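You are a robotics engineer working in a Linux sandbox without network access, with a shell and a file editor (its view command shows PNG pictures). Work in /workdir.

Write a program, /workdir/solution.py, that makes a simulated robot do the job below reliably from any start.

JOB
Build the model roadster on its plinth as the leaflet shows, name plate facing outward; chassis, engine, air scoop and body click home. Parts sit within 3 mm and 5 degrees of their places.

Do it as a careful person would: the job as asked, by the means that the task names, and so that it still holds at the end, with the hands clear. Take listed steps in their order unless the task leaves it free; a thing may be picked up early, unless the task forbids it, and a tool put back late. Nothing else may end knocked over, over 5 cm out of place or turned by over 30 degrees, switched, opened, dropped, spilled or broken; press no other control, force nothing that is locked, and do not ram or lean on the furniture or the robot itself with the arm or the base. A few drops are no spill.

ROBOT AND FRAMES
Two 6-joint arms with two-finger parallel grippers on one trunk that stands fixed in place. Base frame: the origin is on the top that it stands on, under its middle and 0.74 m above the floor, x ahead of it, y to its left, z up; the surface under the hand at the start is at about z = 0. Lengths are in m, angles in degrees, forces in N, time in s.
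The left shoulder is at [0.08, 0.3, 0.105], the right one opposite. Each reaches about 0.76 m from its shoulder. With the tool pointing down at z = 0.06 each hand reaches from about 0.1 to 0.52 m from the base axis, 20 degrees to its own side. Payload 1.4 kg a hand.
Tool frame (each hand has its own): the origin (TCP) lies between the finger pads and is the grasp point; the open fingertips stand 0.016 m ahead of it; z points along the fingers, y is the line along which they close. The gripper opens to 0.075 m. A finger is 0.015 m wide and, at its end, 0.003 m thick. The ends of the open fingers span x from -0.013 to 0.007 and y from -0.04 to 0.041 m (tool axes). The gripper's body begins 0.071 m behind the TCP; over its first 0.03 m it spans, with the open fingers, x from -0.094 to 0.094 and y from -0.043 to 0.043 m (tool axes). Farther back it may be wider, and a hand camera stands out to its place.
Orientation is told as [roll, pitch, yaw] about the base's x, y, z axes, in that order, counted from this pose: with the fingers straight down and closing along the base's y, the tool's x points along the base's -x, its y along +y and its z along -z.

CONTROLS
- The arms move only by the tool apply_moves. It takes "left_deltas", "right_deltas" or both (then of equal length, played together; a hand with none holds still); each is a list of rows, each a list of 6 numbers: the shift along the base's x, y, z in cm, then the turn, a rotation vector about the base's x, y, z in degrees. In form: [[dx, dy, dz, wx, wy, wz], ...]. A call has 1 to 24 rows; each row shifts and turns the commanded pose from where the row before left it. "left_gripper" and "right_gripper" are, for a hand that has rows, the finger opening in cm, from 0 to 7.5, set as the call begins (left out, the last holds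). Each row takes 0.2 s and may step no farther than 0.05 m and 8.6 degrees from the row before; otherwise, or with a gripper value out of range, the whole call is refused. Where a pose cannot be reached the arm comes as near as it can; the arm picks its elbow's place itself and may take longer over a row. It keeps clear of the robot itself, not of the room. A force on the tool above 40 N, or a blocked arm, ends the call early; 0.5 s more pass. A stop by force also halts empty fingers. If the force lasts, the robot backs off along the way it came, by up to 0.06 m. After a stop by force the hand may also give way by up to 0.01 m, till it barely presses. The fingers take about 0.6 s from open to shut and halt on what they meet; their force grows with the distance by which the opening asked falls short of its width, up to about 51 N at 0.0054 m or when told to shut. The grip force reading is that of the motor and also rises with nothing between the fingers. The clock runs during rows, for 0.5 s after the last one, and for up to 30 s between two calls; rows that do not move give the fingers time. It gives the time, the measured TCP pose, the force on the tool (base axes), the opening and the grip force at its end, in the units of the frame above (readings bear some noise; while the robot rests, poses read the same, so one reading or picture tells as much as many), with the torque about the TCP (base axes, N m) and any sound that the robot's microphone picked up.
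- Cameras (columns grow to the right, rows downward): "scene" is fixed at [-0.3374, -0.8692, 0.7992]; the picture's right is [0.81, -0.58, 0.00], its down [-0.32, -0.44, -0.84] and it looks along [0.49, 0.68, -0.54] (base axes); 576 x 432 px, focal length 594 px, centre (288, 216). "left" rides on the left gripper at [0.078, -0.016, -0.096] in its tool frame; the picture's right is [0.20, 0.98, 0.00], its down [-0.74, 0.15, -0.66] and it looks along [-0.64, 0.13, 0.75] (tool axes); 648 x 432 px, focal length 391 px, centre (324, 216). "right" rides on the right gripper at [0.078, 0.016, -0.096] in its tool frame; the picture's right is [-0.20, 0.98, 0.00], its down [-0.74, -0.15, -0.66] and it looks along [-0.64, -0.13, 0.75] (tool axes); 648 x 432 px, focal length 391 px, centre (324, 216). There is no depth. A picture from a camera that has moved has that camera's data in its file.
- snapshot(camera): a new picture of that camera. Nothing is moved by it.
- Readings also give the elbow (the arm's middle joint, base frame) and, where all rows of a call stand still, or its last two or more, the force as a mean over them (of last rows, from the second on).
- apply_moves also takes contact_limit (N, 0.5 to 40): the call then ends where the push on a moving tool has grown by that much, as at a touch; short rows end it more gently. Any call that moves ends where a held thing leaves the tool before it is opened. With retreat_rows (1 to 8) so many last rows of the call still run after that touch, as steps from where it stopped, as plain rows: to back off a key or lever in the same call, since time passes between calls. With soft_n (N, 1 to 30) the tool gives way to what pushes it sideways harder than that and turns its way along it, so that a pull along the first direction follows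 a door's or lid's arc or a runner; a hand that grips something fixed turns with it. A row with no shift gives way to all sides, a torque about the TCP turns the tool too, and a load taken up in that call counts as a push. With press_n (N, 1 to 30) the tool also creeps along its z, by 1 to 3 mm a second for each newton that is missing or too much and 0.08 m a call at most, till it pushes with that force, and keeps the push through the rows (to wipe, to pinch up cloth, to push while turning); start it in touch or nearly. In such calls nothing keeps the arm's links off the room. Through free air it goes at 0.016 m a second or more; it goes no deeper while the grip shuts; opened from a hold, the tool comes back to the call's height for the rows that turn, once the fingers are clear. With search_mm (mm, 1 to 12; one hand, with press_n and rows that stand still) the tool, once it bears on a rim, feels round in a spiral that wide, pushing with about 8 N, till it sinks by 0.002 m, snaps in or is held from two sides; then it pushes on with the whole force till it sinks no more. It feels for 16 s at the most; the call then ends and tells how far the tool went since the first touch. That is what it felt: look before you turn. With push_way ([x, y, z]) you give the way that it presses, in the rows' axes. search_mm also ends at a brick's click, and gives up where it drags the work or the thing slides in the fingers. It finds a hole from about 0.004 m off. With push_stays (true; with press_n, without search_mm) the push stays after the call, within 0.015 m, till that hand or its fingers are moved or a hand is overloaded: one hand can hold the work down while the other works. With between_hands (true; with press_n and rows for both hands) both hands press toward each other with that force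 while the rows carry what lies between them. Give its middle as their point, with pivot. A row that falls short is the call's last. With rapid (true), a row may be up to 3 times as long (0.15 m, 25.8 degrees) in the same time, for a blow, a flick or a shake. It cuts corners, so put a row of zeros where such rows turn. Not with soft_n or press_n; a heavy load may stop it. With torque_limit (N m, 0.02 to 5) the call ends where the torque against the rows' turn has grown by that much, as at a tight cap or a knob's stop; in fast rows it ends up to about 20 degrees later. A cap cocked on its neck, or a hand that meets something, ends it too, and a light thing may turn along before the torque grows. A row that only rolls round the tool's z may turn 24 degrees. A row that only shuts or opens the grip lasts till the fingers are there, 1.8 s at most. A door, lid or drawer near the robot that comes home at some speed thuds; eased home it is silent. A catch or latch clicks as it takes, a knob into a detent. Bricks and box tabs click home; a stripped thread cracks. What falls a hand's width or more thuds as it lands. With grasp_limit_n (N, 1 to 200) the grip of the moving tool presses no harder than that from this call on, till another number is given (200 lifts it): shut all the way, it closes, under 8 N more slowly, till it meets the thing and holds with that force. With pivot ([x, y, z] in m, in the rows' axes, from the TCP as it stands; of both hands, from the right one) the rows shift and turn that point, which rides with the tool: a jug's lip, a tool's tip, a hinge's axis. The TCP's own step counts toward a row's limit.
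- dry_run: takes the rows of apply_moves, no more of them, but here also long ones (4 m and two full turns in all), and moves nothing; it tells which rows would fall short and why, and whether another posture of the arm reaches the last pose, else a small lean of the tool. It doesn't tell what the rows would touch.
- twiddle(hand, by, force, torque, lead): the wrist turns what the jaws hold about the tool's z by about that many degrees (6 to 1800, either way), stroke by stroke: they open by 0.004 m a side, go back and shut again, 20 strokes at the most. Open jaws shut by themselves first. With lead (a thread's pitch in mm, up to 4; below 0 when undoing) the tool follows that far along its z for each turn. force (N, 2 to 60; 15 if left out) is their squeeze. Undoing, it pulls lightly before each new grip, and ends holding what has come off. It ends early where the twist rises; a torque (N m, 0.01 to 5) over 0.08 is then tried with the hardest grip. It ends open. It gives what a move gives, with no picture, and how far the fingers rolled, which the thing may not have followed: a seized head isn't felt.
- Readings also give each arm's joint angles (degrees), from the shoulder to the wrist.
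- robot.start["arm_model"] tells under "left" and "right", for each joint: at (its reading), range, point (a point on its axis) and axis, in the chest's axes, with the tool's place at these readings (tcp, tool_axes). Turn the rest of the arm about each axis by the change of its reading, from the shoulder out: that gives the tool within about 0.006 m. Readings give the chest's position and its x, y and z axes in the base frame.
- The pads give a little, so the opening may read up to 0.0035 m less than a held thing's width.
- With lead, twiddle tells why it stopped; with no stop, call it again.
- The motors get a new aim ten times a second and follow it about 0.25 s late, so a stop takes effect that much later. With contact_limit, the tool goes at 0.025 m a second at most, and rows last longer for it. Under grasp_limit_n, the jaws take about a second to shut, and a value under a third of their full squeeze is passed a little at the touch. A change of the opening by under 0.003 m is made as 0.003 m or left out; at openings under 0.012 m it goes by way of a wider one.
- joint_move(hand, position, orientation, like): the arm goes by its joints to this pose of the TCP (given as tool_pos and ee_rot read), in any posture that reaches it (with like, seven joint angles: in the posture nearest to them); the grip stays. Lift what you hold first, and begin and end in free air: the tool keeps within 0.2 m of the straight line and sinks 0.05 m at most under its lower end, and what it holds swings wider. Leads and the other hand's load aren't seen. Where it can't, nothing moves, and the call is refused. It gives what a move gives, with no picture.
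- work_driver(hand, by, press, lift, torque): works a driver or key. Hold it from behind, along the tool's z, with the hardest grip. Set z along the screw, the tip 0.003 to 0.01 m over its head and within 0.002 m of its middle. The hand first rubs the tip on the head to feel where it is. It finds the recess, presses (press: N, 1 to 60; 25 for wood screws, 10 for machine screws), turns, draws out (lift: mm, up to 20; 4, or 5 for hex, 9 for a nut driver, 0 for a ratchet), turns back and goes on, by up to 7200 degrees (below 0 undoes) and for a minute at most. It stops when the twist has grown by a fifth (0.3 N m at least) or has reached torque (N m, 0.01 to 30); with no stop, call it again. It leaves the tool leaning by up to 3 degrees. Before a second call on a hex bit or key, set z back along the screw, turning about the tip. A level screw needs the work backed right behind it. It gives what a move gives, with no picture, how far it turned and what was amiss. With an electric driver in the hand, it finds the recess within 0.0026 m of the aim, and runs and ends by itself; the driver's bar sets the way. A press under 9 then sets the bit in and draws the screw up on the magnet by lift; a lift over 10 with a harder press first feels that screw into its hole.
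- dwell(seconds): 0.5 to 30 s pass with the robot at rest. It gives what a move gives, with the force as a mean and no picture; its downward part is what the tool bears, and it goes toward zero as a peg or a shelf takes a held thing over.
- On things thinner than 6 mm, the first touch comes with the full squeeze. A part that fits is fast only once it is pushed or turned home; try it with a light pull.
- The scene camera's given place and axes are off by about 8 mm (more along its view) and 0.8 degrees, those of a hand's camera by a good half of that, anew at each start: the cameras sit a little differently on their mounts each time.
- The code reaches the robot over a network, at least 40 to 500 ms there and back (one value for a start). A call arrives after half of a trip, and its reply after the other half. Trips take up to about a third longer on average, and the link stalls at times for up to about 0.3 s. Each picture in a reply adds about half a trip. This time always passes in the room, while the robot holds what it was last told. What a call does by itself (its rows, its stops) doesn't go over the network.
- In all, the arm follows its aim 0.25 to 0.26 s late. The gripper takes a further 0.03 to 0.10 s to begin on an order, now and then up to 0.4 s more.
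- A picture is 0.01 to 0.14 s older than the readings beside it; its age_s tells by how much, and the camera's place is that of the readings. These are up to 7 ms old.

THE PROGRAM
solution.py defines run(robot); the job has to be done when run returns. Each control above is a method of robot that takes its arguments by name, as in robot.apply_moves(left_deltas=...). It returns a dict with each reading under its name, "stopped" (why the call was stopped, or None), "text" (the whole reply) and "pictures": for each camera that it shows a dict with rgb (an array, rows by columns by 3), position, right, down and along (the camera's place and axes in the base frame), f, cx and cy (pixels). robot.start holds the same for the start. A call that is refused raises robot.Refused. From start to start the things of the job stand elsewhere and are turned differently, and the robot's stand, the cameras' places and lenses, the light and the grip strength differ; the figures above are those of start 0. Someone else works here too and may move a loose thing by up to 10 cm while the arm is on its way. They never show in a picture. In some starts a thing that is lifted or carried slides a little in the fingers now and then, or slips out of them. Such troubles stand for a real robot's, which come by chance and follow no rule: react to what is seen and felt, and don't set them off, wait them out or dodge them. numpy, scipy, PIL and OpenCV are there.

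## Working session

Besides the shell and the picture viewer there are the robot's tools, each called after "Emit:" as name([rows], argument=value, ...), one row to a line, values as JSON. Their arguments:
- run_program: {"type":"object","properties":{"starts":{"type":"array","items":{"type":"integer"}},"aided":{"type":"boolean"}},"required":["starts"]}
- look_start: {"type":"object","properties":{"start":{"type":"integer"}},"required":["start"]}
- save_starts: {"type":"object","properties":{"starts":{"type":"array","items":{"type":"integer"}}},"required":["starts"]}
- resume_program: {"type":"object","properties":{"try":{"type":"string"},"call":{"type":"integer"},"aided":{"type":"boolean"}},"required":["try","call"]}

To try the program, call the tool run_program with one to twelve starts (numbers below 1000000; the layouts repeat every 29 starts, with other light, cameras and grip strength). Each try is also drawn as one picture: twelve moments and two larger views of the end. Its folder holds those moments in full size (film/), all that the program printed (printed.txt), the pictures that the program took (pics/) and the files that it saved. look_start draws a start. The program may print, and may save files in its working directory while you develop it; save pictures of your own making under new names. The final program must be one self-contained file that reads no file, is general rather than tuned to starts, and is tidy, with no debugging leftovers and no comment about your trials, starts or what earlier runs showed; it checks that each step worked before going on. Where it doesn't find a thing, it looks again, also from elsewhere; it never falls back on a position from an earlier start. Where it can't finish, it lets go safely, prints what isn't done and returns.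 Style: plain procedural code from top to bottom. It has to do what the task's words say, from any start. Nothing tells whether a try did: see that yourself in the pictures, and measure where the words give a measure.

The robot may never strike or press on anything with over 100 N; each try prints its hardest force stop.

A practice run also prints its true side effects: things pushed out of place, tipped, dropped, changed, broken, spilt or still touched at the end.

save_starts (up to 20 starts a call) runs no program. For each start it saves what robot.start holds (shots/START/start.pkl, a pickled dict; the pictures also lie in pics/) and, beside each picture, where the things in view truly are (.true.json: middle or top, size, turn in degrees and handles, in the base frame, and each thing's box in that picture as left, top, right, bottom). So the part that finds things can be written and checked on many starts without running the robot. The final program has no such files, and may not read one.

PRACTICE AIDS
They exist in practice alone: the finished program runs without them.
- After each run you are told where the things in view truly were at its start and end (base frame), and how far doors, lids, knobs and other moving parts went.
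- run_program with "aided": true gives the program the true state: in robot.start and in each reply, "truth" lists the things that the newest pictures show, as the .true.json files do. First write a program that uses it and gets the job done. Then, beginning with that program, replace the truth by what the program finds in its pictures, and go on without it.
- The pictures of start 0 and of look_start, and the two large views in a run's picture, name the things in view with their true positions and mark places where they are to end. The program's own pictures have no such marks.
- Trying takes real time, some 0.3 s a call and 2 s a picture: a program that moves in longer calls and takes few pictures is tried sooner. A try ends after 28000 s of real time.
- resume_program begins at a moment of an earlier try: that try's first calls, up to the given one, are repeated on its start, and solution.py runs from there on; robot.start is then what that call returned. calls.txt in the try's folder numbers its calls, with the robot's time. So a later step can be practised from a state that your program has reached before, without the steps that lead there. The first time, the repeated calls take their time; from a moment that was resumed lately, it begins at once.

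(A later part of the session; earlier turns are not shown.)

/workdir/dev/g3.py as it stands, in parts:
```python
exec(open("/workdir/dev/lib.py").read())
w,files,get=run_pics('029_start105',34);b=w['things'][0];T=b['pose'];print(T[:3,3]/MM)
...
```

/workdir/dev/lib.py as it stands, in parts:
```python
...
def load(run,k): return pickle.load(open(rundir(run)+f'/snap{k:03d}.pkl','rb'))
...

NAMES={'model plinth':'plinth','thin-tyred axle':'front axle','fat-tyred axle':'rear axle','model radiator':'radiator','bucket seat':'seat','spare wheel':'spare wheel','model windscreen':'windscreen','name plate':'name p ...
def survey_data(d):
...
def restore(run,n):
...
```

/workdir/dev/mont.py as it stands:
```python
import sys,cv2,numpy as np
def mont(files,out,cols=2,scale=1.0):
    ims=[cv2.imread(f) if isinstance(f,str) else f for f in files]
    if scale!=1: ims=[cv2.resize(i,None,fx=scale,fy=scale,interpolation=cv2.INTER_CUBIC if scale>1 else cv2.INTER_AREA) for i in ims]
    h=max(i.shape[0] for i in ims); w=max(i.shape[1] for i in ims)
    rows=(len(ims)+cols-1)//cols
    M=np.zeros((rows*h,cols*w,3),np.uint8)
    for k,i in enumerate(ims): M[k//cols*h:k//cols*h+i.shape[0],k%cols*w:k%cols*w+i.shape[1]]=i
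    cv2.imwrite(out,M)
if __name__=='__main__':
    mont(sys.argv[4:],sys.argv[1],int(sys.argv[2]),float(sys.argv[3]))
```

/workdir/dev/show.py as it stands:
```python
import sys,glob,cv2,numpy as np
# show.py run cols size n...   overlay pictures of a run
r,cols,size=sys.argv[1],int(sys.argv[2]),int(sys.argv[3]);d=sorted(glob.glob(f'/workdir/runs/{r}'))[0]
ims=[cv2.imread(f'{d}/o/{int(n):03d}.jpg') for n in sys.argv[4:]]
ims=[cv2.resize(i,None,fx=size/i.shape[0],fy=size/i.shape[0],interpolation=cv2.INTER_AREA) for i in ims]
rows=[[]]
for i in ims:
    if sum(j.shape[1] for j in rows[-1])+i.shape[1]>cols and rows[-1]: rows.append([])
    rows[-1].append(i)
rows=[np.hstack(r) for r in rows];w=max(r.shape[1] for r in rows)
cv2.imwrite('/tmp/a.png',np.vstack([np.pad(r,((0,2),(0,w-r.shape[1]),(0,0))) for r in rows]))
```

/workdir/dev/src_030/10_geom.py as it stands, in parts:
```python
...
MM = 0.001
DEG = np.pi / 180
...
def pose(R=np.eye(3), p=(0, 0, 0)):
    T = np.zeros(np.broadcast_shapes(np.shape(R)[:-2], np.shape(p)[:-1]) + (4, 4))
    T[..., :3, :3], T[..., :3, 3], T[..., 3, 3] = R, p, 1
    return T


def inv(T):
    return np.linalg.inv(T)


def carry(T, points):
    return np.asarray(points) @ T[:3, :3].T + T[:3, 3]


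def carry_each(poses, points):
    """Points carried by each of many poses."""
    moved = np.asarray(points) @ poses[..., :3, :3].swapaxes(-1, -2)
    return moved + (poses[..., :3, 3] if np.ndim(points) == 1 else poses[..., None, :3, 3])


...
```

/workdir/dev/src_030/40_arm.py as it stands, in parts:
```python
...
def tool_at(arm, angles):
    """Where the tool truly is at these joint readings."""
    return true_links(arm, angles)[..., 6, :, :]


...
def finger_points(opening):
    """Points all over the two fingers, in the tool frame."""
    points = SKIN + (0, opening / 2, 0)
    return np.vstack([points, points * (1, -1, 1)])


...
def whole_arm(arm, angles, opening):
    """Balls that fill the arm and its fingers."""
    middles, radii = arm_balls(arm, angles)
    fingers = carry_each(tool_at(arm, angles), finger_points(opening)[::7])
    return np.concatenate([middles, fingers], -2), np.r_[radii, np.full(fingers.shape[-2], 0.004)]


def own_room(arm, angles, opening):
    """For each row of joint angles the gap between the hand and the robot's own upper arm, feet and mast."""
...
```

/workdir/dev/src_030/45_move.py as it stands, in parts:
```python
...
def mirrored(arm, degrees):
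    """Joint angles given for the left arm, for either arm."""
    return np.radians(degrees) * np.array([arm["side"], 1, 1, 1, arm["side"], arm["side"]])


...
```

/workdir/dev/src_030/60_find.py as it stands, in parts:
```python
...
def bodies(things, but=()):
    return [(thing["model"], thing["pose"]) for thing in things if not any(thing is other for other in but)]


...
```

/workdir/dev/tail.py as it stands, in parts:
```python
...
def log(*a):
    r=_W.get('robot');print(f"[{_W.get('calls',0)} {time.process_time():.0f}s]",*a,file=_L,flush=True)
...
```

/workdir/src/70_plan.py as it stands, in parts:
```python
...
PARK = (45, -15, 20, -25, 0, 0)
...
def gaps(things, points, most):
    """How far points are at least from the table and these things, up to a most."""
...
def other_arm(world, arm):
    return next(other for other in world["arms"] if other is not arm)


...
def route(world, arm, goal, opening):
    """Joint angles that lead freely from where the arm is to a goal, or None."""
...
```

```bash
cd /workdir/dev; cat > /tmp/q.py <<'EOF'
exec(open("/workdir/dev/lib.py").read())
d,w,pics=restore('031_start138',178);d2,w2,p2=restore('031_start138',180)
L,R=w['arms']
for p in pics: p['arm']['angles']=p['angles'];print(p['hand'],(p['angles']/DEG).round(1))
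th=[t for t in w['things'] if t['kind']=='name plate'][0]
def parts(arm,angles,opening,things):
    middles,radii=whole_arm(arm,angles[None],opening);other=other_arm(w,arm);theirs,tr=whole_arm(other,other['angles'],other['opening'])
    a=gaps(things,carry_each(tool_at(arm,angles[None]),finger_points(opening)),.02).min()
    b=(gaps(things,middles[:,:21],.08)-radii[:21]-np.repeat([.002,.008],[10,11]))[0]
    c=((cdist(middles.reshape(-1,3),theirs)-tr).min(1)-radii-.025)
    print(arm['hand'],'fingers',round(a/MM,1),'balls',b.argmin(),round(b.min()/MM,1),'other',c.argmin(),round(c.min()/MM,1),'own',(own_room(arm,angles[None],opening)/MM).round(1))
R['opening']=.003
parts(L,L['angles'],.075,bodies(w['things']));parts(L,mirrored(L,PARK),.075,bodies(w['things']))
print(route(w,L,mirrored(L,PARK),.075))
R['angles']=p2[-1]['angles'];R['opening']=.014;print((R['angles']/DEG).round(1))
parts(L,L['angles'],.075,bodies(w['things']));parts(R,R['angles'],.014,bodies(w['things']))
print(route(w,L,mirrored(L,PARK),.075),route(w,R,mirrored(R,PARK),.014))
for t in np.linspace(0,1,12): parts(L,L['angles']*(1-t)+t*mirrored(L,PARK),.075,bodies(w['things']))
EOF
python /tmp/q.py; cd ../runs; awk '/PLAN air scoop right final width 22/,/DONE air/' 031_start141/log.txt | cut -c1-200; awk '/PLAN air scoop left final width 22/,/DONE air/' 031_start138/log.txt | cut -c1-130 | grep -v refit
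```

```text
right [ 57.   40.  -22.2 -31.2   6.2  26.1]
left [-66.1 -44.4  61.  -61.3  29.6  46.8]
left fingers 20.0 balls 13 27.0 other 45 16.9 own [38.2]
left fingers 20.0 balls 13 27.0 other 21 181.5 own [58.5]
None
[ 56.4  39.4 -30.9 -21.    6.4  26.8]
left fingers 20.0 balls 13 27.0 other 78 13.4 own [38.2]
right fingers 20.0 balls 13 27.0 other 3 13.4 own [124.3]
None None
left fingers 20.0 balls 13 27.0 other 78 13.4 own [38.2]
left fingers 20.0 balls 13 27.0 other 78 -4.7 own [48.3]
left fingers 20.0 balls 13 27.0 other 78 -23.5 own [56.5]
left fingers 20.0 balls 13 27.0 other 77 -27.1 own [52.5]
left fingers 20.0 balls 13 27.0 other 79 -6.5 own [50.2]
left fingers 20.0 balls 13 27.0 other 81 17.5 own [49.9]
left fingers 20.0 balls 13 27.0 other 81 45.5 own [51.5]
left fingers 20.0 balls 13 27.0 other 81 79.5 own [53.3]
left fingers 20.0 balls 13 27.0 other 81 115.4 own [54.9]
left fingers 20.0 balls 13 27.0 other 6 150.7 own [56.2]
left fingers 20.0 balls 13 27.0 other 6 179.7 own [57.4]
left fingers 20.0 balls 13 27.0 other 20 185.8 own [58.5]
[263 103s] PLAN air scoop right final width 22 tilt 37 52
[267 104s]   refit air scoop #47 0.68 [1.4 0.3 0.1 0.1 0.2 0.5]
[278 104s]   gripped 20.8 of 22.2 [-1.  -1.7  3.8  0.5 -0.   0.2]
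[281 104s]   load #48 0.72 [ 3.3 -0.2 -0.   0.2  1.  -0.1]
[286 105s]   load #49 0.71 [-0.2 -0.2 -0.   0.  -0.3 -0.2]
[286 105s]   refit plinth #50 0.62 [ 1.  -0.3  0.4 -0.3 -0.1  0. ]
[288 106s]   load #51 0.69 [ 0.2 -0.   0.  -0.2 -1.5  0. ]
[288 107s]   refit plinth #52 0.6 [-0.1 -0.  -0.1  0.3 -0.1 -0.5]
[290 107s]   hover [ 0.4 -0.2  7.2 -0.2 -0.1 -0. ]
[292 107s]   down 3 0 [-0.2  0.8  0.7  0.1  0.2  0.1] 20.8
[293 107s]   down 6 0 [-0.2  0.2 -0.3 -0.2  0.3 -0. ] 20.8
[294 107s]   down 1 0 [ 0.4  0.7  0.6  0.1  0.  -0.1] 20.8
[305 113s] inspect air scoop #53 [389. -12.  68.] yaw -167 up [-0.0, 0.04, -1.0] [(1.62, 0), (1.28, 179), (1.16, 179), (1.03, 178)] 1.6
[305 132s] PLAN air scoop left ('lay-by', (array([222., 214.,   7.]), 'yaw', 165, 'up', [0.0, 1.0, 0.0])) width 22 tilt 50 37
[307 132s]   refit air scoop #54 0.72 [-0.9  1.4 -0.3  0.1  0.2  0.2]
[315 132s]   gripped 30.6 of 22.2 [-0.5 -0.3  0.2  0.  -0.2  0.2]
[326 141s] inspect air scoop #55 [390. -14.  67.] yaw -168 up [0.03, -0.05, -1.0] [(1.33, 0), (1.04, 179), (0.92, 178), (0.91, 7)] 1.8
[326 297s] PLAN air scoop right ('lay-by', (array([198., -64.,   9.]), 'yaw', -34, 'up', [-0.01, -0.93, -0.37])) width 22 tilt 42 23
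[328 298s]   refit air scoop #56 0.59 [ 0.   0.8  0.1  0.4 -0.1  1.5]
[334 298s]   gripped 30.4 of 22.2 [-0.5  0.3  1.3  0.  -0.1  0.2]
[349 302s] inspect air scoop #57 [389. -13.  69.] yaw 11 up [0.0, -0.03, 1.0] [(1.39, 0), (1.09, 89), (1.07, 179), (0.99, 91)] 1.9
[349 304s] PLAN air scoop right final width 14 tilt 15 15
[351 305s]   refit air scoop #58 0.63 [ 1.4  0.2 -0.1 -0.1  0.  -0.6]
[357 305s]   gripped 13.2 of 13.8 [ 0.3  0.  -0.3 -0.  -0.1 -0. ]
[360 305s]   load #59 0.65 [ 0.6 -0.1 -0.   0.  -1.6  0. ]
[363 306s]   load #60 0.61 [-0.5  0.3  0.1 -0.1  1.1  0.3]
[363 307s]   refit plinth #61 0.58 [-0.6  0.2  1.   0.2  0.3  0.4]
[365 307s]   load #62 0.65 [ 0.2 -0.2 -0.   0.1 -7.3 -0.1]
[365 308s]   refit plinth #63 0.58 [ 0.5 -0.1  0.7 -0.   0.2 -0.2]
[366 308s]   hover [-0.   0.1  7.2  0.3 -0.3 -0.2]
[368 308s]   down 3 0 [ 1.   0.6  0.4  0.1 -0.   0. ] 13.2
[369 308s]   down 7 0 [ 1.   0.5 -0.9 -0.   0.1  0. ] 13.2
[370 308s]   down 12 0 [ 1.1  0.5 -2.  -0.1  0.2  0. ] 13.2
[371 308s]   down 17 0 [ 0.9  0.3 -3.1 -0.2  0.3  0.1] 13.2
[372 308s]   down 22 0 [ 0.8  0.3 -3.9 -0.2  0.2  0.1] 13.2
[373 308s]    !! ['heard: snap'] None
[373 308s]   down 22 400 [ 0.7 -0.3 -5.1 -0.9 -0.1  0.1] 13.2
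[374 308s]   down 12.100000000000001 0 [ 0.4  0.1 -3.4 -0.5 -0.3  0.1] 13.2
[375 308s]   down 4.4 0 [ 0.5  0.7 -2.  -0.2 -0.3  0. ] 13.2
[376 308s]   down 1 0 [ 0.6  0.9 -1.2 -0.2 -0.3 -0. ] 13.2
[380 308s] DONE air scoop
[245 93s] PLAN air scoop left final width 22 tilt 30 52
[256 94s]   gripped 21.2 of 22.2 [-0.6  0.   0.6  0.   0.1  0. ]
[259 94s]   load #45 0.74 [ 0.5 -0.1 -0.   0.1 -3.9 -0.2]
[263 95s]   load #46 0.81 [ 0.2 -0.1  0.   0.1  2.  -0.2]
[265 96s]   load #48 0.79 [ 0.  -0.   0.  -0.   0.6  0.1]
[268 97s]   hover [ 0.3 -1.4  8.6  0.1 -0.2 -0.4]
[270 97s]   down 3 0 [ 0.9 -2.7  5.2 -0.   0.1 -0.1] 21.0
[271 97s]   down 3 5 [ 0.3 -1.5  5.2  0.2  0.2 -0.2] 21.0
[272 97s]   down 2 7 [-1.9  0.6  5.5  0.2  0.  -0.2] 21.0
[273 97s]   down 2.5 10 [-6.4 -0.5  1.7  0.7  1.8 -1.1] 21.0
[274 97s]   down 1 0 [-6.5 -1.1  1.9  0.1  0.9 -0.4] 21.0
[277 97s]   load #50 0.86 [ 0.4  0.1  0.  -0.1  6.7  0.1]
[279 100s]   load2 #53 0.74 [ 0.6 -0.1 -0.9 -0.1  0.1  0.1]
[281 100s]   hover [ 0.6 -0.1  7.7 -0.  -0.1 -0. ]
[283 100s]   down 3 0 [-0.6 -0.2  4.1  0.1  0.1 -0.2] 21.0
[284 100s]   down 3 5 [-2.9 -1.2  2.3 -0.3  0.8 -0.8] 21.0
[285 100s]   down 7 0 [-3.6 -1.2  0.2 -0.1  0.7 -0.4] 21.0
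[286 100s]   down 12 0 [-4.9 -1.3 -2.4  0.1  1.1 -0.5] 21.0
[287 100s]   down 1 0 [-1.7 -0.8  2.8 -0.4 -0.8  0.8] 21.0
[291 100s]   load #54 0.75 [-0.1 -0.   0.1 -0.2  0.1  0. ]
[293 103s]   load2 #57 0.7 [-0.6 -0.   0.3 -0.1 -6.5  0. ]
[294 103s]   hover [0.2 0.8 7.1 0.  0.  0.1]
[296 103s]   down 3 0 [ 0.5 -1.2  1.3 -0.2 -0.  -0. ] 21.0
[297 103s]   down 7 0 [-0.2 -0.9  0.  -0.2  0.3 -0.3] 21.0
[298 103s]   down 12 0 [-1.8 -0.8 -2.2  0.   0.8 -0.5] 21.0
[299 103s]    !! ['heard: snap'] None
[299 103s]   down 17 0 [-5.1 -1.  -6.5  0.1  1.2 -0.8] 21.2
[300 103s]   down 1 0 [ 0.1 -1.3  0.2 -0.5 -0.8  0.1] 21.2
[305 103s] DONE air scoop
```

```bash
cd /workdir/runs; awk '/PLAN body/,/DONE body/' 031_start121/log.txt | cut -c1-130 | head -12;  echo; awk '/PLAN body/,/DONE body/' 031_start138/log.txt | cut -c1-130 | head -12; echo; awk '/PLAN windscreen/,0' 031_start121/log.txt | cut -c1-130 | grep -v "refit plinth" | head -60
```

```text
[379 127s] PLAN body left final width 58 tilt 7 7
[381 128s]   refit body #84 0.68 [ 0.3  0.8 -0.8 -0.1  0.3  0.4]
[386 128s]   gripped 57.3 of 57.6 [-0.4 -0.5  0.4 -0.  -0.  -0.1]
[389 128s]   load #85 0.63 [-0.9  0.4 -0.1 -0.3 -0.6  0.3]
[393 129s]   load #86 0.64 [ 0.4 -0.1  2.4  0.1 -2.4 -0. ]
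[393 130s]   refit plinth #87 0.72 [ 0.9 -0.3 -0.9  0.1 -0.3  0.7]
[396 131s]   load #88 0.65 [-0.2 -0.  -0.   0.1  0.1 -0.1]
[396 132s]   refit plinth #89 0.73 [-0.5 -0.2 -1.   0.2  0.2  0. ]
[401 133s]   load #90 0.62 [ 0.   0.1 -0.  -0.   0.3  0.3]
[443 154s] survey [('chass', 333, 343), ('coach', 338, -188), ('plint', 280, 79), ('leafl', 579, 75), ('body', 229, -112), ('name 
[445 156s]   refit plinth #91 0.73 [-0.1 -0.7  0.4  0.2 -0.2 -0.1]
[445 156s]   check #92 [0.78, 0.56, 0.57, 0.54, 0.6, 0.77] [ 0.1  0.1 -0.6 -0.4  0.8 -0.1]

[442 145s] PLAN body left final width 58 tilt 5 7
[444 146s]   refit body #97 0.66 [ 0.6 -1.8 -0.9  0.7 -0.5  0.4]
[455 146s]   gripped 57.2 of 57.6 [ 0.8 -1.5  4.9  0.3  0.3  0. ]
[458 146s]   load #98 0.68 [ 1.1 -0.1  0.2  0.3 -0.  -0.1]
[464 147s]   load #99 0.75 [ 1.3  0.   6.8 -0.3  0.2 -0.2]
[464 147s]   refit plinth #100 0.7 [-2.4  2.1 -0.   0.7  0.1 -0. ]
[467 147s]   load #101 0.72 [ 0.   0.   0.  -0.1  0.1 -0.1]
[467 148s]   refit plinth #102 0.7 [ 0.3  0.2  0.3 -0.1 -0.   0.1]
[470 148s]   load #103 0.72 [-0.  -0.   0.   0.   0.   0.1]
[470 148s]   refit plinth #104 0.7 [ 0.2 -0.2 -0.5 -0.  -0.4 -0.2]
[476 149s]   load #105 0.71 [ 0.1  0.   1.5 -0.1 -0.1  0.1]
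[521 169s] survey [('chass', 322, 342), ('coach', 328, -189), ('plint', 362, 80), ('leafl', 568, 73), ('body', 215, -158), ('name 

[542 186s] PLAN windscreen right final width 4 tilt 22 22
[544 186s]   refit windscreen #118 0.73 [ 0.1 -0.2 -0.1  0.  -0.4 -0.6]
[549 186s]   gripped 3.1 of 3.8 [-0.2  0.4  0.3 -0.1 -0.1 -0. ]
[557 192s]   load2 #121 0.64 [-0.9 -0.1 -0.7 -0.1  0.6  0.1]
[561 197s]   load2 #124 0.69 [-0.2  0.   0.4 -0.1 -0.8 -0. ]
[561 197s]   hover [ 0.6 -0.2 11.4 -0.1 -0.8  0.1]
[563 197s]   down 3 0 [ 0.2 -0.5  0.4 -0.1 -0.1  0. ] 3.1
[564 197s]   down 6 0 [ 0.3 -0.7 -0.2 -0.2 -0.  -0. ] 3.1
[565 197s]   down 1 0 [ 0.5 -0.5  0.3  0.1 -0.2 -0. ] 3.1
[568 201s]   load2 #127 0.71 [ 0.3 -0.1  0.1  0.1  1.8  0.2]
[569 202s]   down 6 0 [-1.  -0.5 -0.1  0.1  0.6 -0.1] 3.1
[570 202s]   down 1 0 [ 0.2 -0.9  0.6  0.4  0.  -0.1] 3.1
[576 204s]   check #129 [0.81, 0.67, 0.76, 0.74, 0.53, 0.48] [-0.8 -0.1 -0.6 -0.1 -0.1  0.2]
[576 204s] DONE windscreen
[582 208s] inspect name plate #130 [ 417. -238.   20.] yaw -89 up [0.0, 0.01, 1.0] [(1.53, 0), (1.21, 179), (1.2, 179), (1.01, 179
[582 209s] PLAN name plate right final width 4 tilt 7 7
[584 209s]   refit name plate #131 0.78 [-0.2 -0.2  0.1  0.2  0.5 -0.1]
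[590 209s]   gripped 2.9 of 4.0 [ 0.7 -0.5  0.1 -0.1  0.1  0.1]
[601 246s]   hover [-0.1 -0.3 11.4  0.  -0.  -0. ]
[603 247s]   down 3 0 [ 0.2 -0.2 -0.4 -0.1 -0.  -0. ] 2.9
[604 247s]   down 6 0 [ 0.1 -0.3 -0.8 -0.2  0.  -0. ] 2.9
[605 247s]   down 1 0 [ 0.1 -0.2 -0.3  0.  -0.1 -0. ] 2.9
[607 265s]   down 6 0 [ 0.  -1.  -0.4 -0.2  0.  -0.1] 2.9
[608 265s]   down 1 0 [ 0.1 -0.8  0.1 -0.3  0.1 -0.1] 2.9
[613 268s]   check #136 [0.82, 0.73, 0.54, 0.52, 0.77, 0.79] [ 0.3 -0.1  0.7 -0.   0.1 -0.1]
[613 268s] DONE name plate
[615 271s]   check #138 [0.8, 0.55, 0.62, 0.75, 0.63, 0.78] [ 0.1  0.3 -0.7 -0.7 -0.5 -0.2]
[617 273s]   check #140 [0.7, 0.57, 0.55, 0.5, 0.55, 0.65] [-0.1 -0.7  0.4  0.5 -0.9  0.1]
[619 276s]   check #142 [0.73, 0.66, 0.55, 0.62, 0.63, 0.73] [ 0.3 -0.4  0.3  0.4 -1.2 -1.2]
[621 278s]   check #144 [0.84, 0.6, 0.5, 0.55, 0.84, 0.84] [-0.   0.1  0.5  0.3 -0.1  0.1]
[624 280s]   check #146 [0.88, 0.53, 0.87, 0.87, 0.74, 0.88] [ 0.6  0.9 -0.9  0.5 -0.8 -0. ]
[627 282s]   check #148 [0.52, 0.44, 0.67, 0.44, 0.56, 0.54] [-0.3  2.4  1.7  7.4  8.1  0.1]
[631 285s]   check #150 [0.48, 0.45, 0.61, 0.44, 0.5, 0.53] [-0.8  2.   2.4  8.   8.4  0.3]
[635 289s]   check #152 [0.51, 0.47, 0.65, 0.46, 0.53, 0.54] [-0.9  2.4  2.4  8.9  8.8  0.1]
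[635 289s] OFF windscreen
[644 293s] inspect windscreen #153 [294.  71.  75.] yaw -87 up [-0.14, -0.15, 0.98] [(1.45, 0), (0.98, 179), (0.71, 172), (0.67, 1
[644 294s] PLAN windscreen right final width 4 tilt 16 22
[646 294s]   refit windscreen #154 0.68 [-1.1 -1.3 -0.1 -1.5 -0.  -0.1]
[652 294s]   gripped 3.2 of 3.8 [ 0.9 -0.3  0.2 -0.3  0.1 -0.1]
[660 302s]   load2 #157 0.61 [-2.5 -0.2 -3.5  0.1 -1.4  0.1]
[664 310s]   load2 #160 0.68 [-0.5  0.2 -0.7 -0.3  0.7  0.1]
[665 310s]   hover [ 0.3 -0.  10.6 -0.1 -0.1 -0. ]
[667 310s]   down 3 0 [-0.3 -0.3  2.5 -0.5  0.2  0. ] 3.2
[668 310s]   down 3 5 [-0.1 -0.   2.3  0.2 -0.2  0.2] 3.2
[669 310s]   down 2 7 [ 0.5 -0.3  2.4 -0.2 -0.2  0. ] 3.2
[670 311s]   down 2.5 10 [ 0.  -0.1  2.6  0.3 -0.1  0.7] 3.2
[671 311s]   down 6 0 [-0.3 -0.5  2.1 -0.1  0.1  0.7] 3.2
[672 311s]   down 1 0 [-0.1 -0.3  2.7  0.1  0.   0.7] 3.2
[675 318s]   load2 #163 0.69 [ 0.1 -0.1  0.5  0.2  1.   0.1]
[676 318s]   down 6 0 [-0.7 -0.2  1.5  0.3  0.6  0.5] 3.2
[677 318s]   down 1 0 [-0.5  0.2  2.5  0.5  0.5  0.5] 3.2
[683 320s]   check #165 [0.8, 0.67, 0.69, 0.72, 0.54, 0.51] [-0.3  0.2 -0.6 -0.3 -1.4  1.1]
[683 320s] DONE windscreen
[685 322s]   check #167 [0.76, 0.49, 0.7, 0.72, 0.75, 0.75] [-0.   0.1 -0.8  0.6  0.8  1. ]
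[687 325s]   check #169 [0.79, 0.51, 0.62, 0.78, 0.56, 0.55] [ 0.1 -0.3  0.2 -0.8 -1.2  0.9]
[689 328s]   check #171 [0.84, 0.65, 0.69, 0.84, 0.59, 0.62] [ 0.1 -0.4  0.2 -0.6 -1.1 -0.5]
[691 330s]   check #173 [0.81, 0.52, 0.66, 0.81, 0.49, 0.54] [ 0.4 -0.2  0.5  1.  -1.5  1. ]
[693 332s]   check #175 [0.87, 0.48, 0.6, 0.87, 0.58, 0.87] [ 1.3  0.4 -1.1  0.3 -1.5 -0. ]
[695 334s]   check #177 [0.72, 0.51, 0.71, 0.71, 0.56, 0.54] [-0.   1.3 -0.4  2.1  0.9  0.9]
[696 335s] END 175
```

```bash
cd /workdir/dev; python show.py 031_start121 1500 330 86 87 88 89 90; cp /tmp/a.png /tmp/b.png; python show.py 031_start138 1500 330 97 98 99 101 103 104 105; sed -n '393,401p' ../runs/031_start121/calls.txt;  sed -n '464,476p' ../runs/031_start138/calls.txt
```

```text
393 800.4 s snapshot
394 803.8 s apply_moves
395 805.0 s apply_moves
396 805.3 s snapshot
397 809.4 s apply_moves
398 811.5 s apply_moves
399 813.5 s apply_moves
400 819.0 s apply_moves
401 819.4 s snapshot
464 1076.0 s snapshot
465 1078.4 s apply_moves
466 1079.8 s apply_moves
467 1080.4 s snapshot
468 1083.1 s apply_moves
469 1084.3 s apply_moves
470 1084.7 s snapshot
471 1086.8 s apply_moves
472 1088.3 s apply_moves
473 1091.0 s apply_moves
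474 1097.3 s apply_moves
475 1102.5 s apply_moves
476 1102.9 s snapshot
```

View /tmp/b.png

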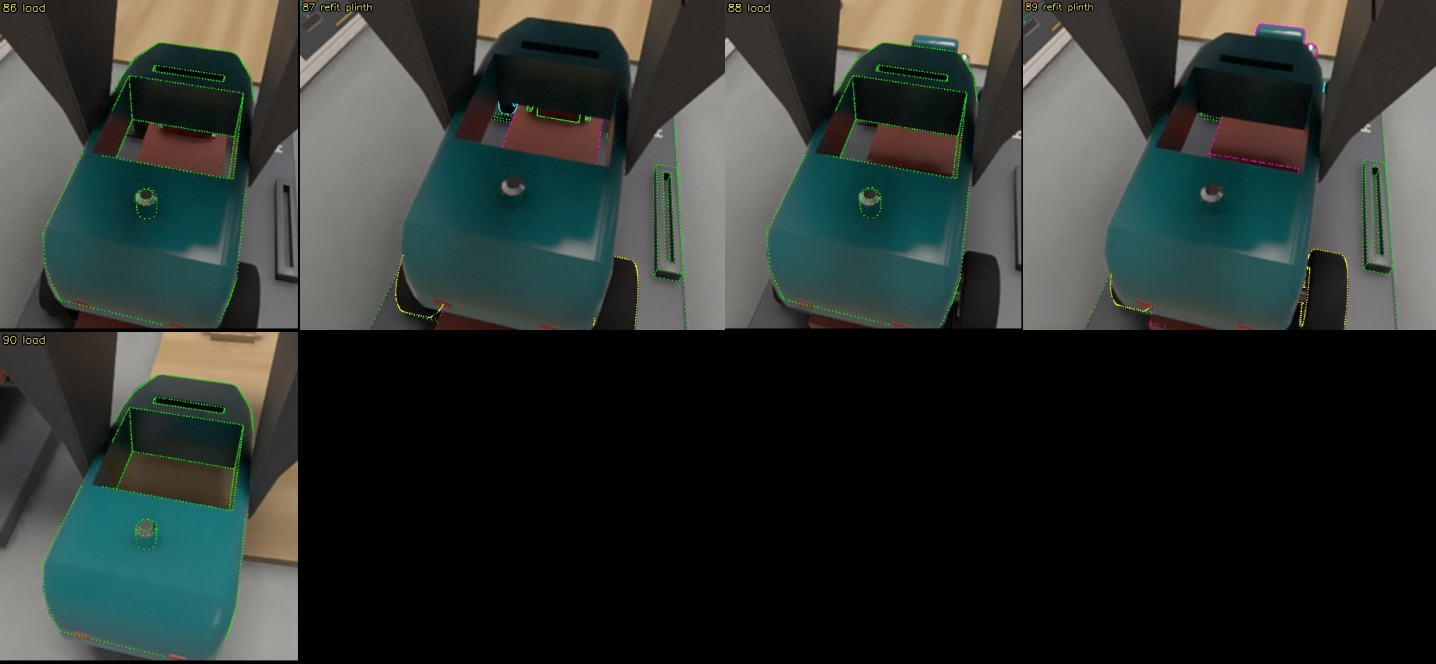

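View /tmp/a.png

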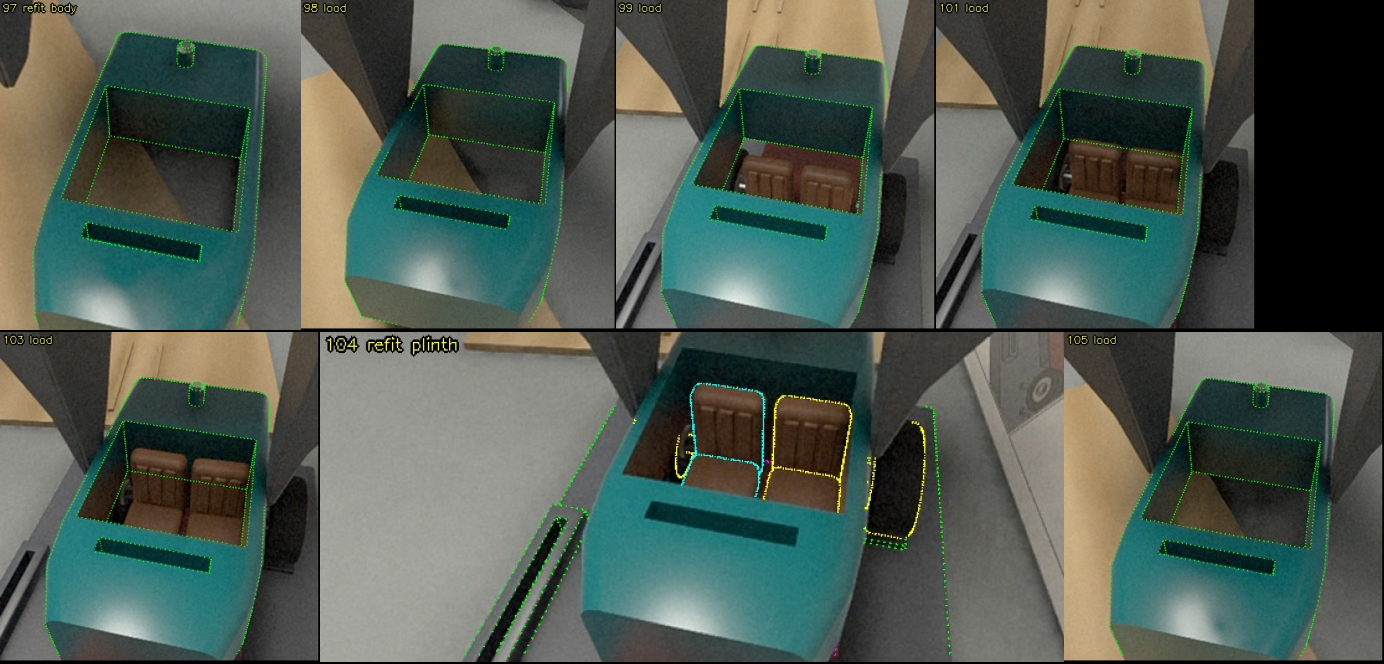

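```bash
cd /workdir/dev; cat > /tmp/q.py <<'EOF'
exec(open("/workdir/dev/lib.py").read())
import re
for rd in sorted(glob.glob('/workdir/runs/031*')+glob.glob('/workdir/runs/029*')):
    name=os.path.basename(rd);L=open(rd+'/log.txt').read().split('\n');on=False;out=[]
    for i,l in enumerate(L):
        if 'PLAN' in l: on='body' in l and 'final' in l; out+=['|']*on
        if 'hover' in l or 'survey' in l:
            if on: out.append('OK' if 'hover' in l else 'FAIL')
            on=False
        if on and ' load #' in l and 'refit plinth' in L[i+1]:
            n=int(re.search(r'#(\d+)',l).group(1));d=pickle.load(open(rd+f'/o/{n:03d}.pkl','rb'));e=pickle.load(open(rd+f'/o/{n+1:03d}.pkl','rb'))
            G=e['T']@pose(p=(-.024,0,.0423));D=inv(G)@d['T'];out.append(' '.join(f'{v:.1f}' for v in D[:3,3]/MM)+';')
    print(name[4:],*out)
EOF
python /tmp/q.py | cut -c1-260
```

```text
start101 | -4.5 -0.5 43.6; -4.0 0.3 30.5; -3.3 0.0 12.9; 0.5 0.8 8.7; OK
start102 | -4.6 1.0 43.1; -4.2 0.1 29.3; -5.5 -0.1 9.0; -0.4 -0.6 9.5; OK
start104 | -4.4 -1.5 43.8; -2.6 -1.0 29.8; -3.8 -0.0 11.1; -0.1 0.0 10.0; OK
start105 | -2.9 2.6 43.1; FAIL | FAIL | FAIL | -4.3 4.0 43.5; FAIL | FAIL | -4.0 2.1 48.1; -3.3 0.4 29.3; -2.3 1.4 9.1; 0.7 1.4 9.2; OK
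start112 | -4.6 -0.4 44.6; -3.0 -0.1 28.6; -4.4 -0.1 9.2; -0.6 0.2 9.1; OK
start87 | -4.5 0.2 42.6; -3.5 0.5 26.6; -3.0 0.0 9.2; 1.4 0.0 8.8; OK
start88 | | -3.8 -4.6 42.3; FAIL | -4.3 -2.8 46.0; -4.2 0.7 31.0; -4.5 -0.4 11.0; 0.5 0.2 9.2; OK
start89 | -4.3 -0.5 43.9; -4.7 -0.1 28.5; -1.8 0.0 11.5; 0.6 0.9 10.6; OK
start91 | -3.8 1.8 46.9; -3.8 -0.7 28.5; -3.1 0.9 9.3; 0.8 0.7 8.5; OK
start93 | -5.9 1.6 43.3; -3.6 1.4 29.5; -3.3 1.0 12.2; 0.2 0.2 9.3; OK
start95 | -3.8 0.3 44.2; -3.2 -0.9 28.3; -3.6 0.8 11.1; 0.5 0.1 9.1; OK
start99 | -6.2 0.3 46.2; -2.8 1.2 28.9; -3.1 -0.4 11.1; 0.9 0.4 7.8; OK
start116 | -3.5 -0.2 45.7; -4.9 -1.0 29.7; -3.3 -0.5 9.8; 0.2 -0.1 9.1; OK
start117 | -5.0 -1.7 47.3; -3.6 -0.5 30.1; -5.6 0.2 10.5; -2.1 -0.6 8.7; OK
start118 | -5.1 -0.9 44.9; -5.4 -1.3 30.2; -3.7 -0.6 11.9; -1.2 0.1 10.6; OK
start121 | -4.5 -1.6 43.8; -4.1 2.5 35.3; FAIL | -5.6 -1.8 46.5; -4.8 -1.7 31.0; -4.6 -1.5 10.8; -1.2 -1.7 10.4; OK
start126 | -4.6 -1.6 46.9; -3.6 0.4 31.3; -4.4 0.1 8.9; -0.8 0.7 11.5; OK
start128 | -3.5 0.1 47.2; -3.9 1.5 26.6; -4.5 -0.6 12.0; -0.8 -0.4 9.6; OK
start130 | -4.8 -0.4 44.8; -3.4 -0.3 30.8; -3.4 0.2 11.4; 0.0 -0.2 8.6; OK
start133 | -3.4 -1.3 45.9; -3.4 -1.1 30.1; -2.9 -0.2 12.2; 0.4 0.0 9.6; OK
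start134 | -2.1 0.6 42.9; -3.0 -1.3 28.1; -4.1 -0.5 12.0; 0.2 0.4 8.3; OK
start138 | -4.4 -0.1 35.8; -4.3 -3.3 25.6; -4.3 -2.7 14.6; FAIL | -3.2 1.3 46.2; -3.7 -0.5 29.4; -4.8 -0.3 10.7; -1.6 -0.5 8.1; OK
start140 | -6.1 0.6 46.4; -2.9 -2.3 28.4; -3.2 -1.4 10.3; 0.6 -0.2 9.1; OK
start141 | -3.8 0.0 46.1; -3.0 0.4 28.3; -4.0 -0.4 11.6; 0.0 -0.5 10.7; OK
```

```bash
cd /workdir/dev; cat > /tmp/q.py <<'EOF'
exec(open("/workdir/dev/lib.py").read())
import re
for rd in sorted(glob.glob('/workdir/runs/031*')+glob.glob('/workdir/runs/029*')):
    name=os.path.basename(rd);t=open(rd+'/log.txt').read();m=re.search(r'check #(\d+) .*\n.*DONE name plate',t)
    if not m: continue
    d,w,pics=restore(name,int(m.group(1)));p=pics[0];arm=p['arm']
    ws=[(t_['model'],t_['pose']) for t_ in w['things'] if t_['kind']=='windscreen']
    print(name[4:],len(pics),'gap to windscreen with open fingers',(gaps(ws,carry(tool_at(arm,p['angles']),finger_points(.075)),.03).min()/MM).round(1),'OFF windscreen' in t)
EOF
python /tmp/q.py; python show.py 031_start141 1500 260 53 55 57
```

```text
start101 1 gap to windscreen with open fingers 4.0 False
start102 2 gap to windscreen with open fingers -0.3 False
start104 1 gap to windscreen with open fingers 30.0 False
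start112 2 gap to windscreen with open fingers -0.7 False
start87 1 gap to windscreen with open fingers 0.3 False
start88 1 gap to windscreen with open fingers 0.4 False
start89 1 gap to windscreen with open fingers -0.1 False
start91 1 gap to windscreen with open fingers 0.6 False
start93 1 gap to windscreen with open fingers -0.2 True
start95 1 gap to windscreen with open fingers 7.1 False
start99 1 gap to windscreen with open fingers -0.6 False
start116 1 gap to windscreen with open fingers 0.1 False
start117 1 gap to windscreen with open fingers 0.2 False
start118 1 gap to windscreen with open fingers -0.7 False
start121 1 gap to windscreen with open fingers 0.0 True
start126 2 gap to windscreen with open fingers -1.5 False
start128 1 gap to windscreen with open fingers -1.3 False
start130 1 gap to windscreen with open fingers 10.9 False
start133 1 gap to windscreen with open fingers 28.9 False
start134 1 gap to windscreen with open fingers 2.2 False
start138 1 gap to windscreen with open fingers 0.0 True
start140 1 gap to windscreen with open fingers -1.0 False
start141 1 gap to windscreen with open fingers -1.0 False
```

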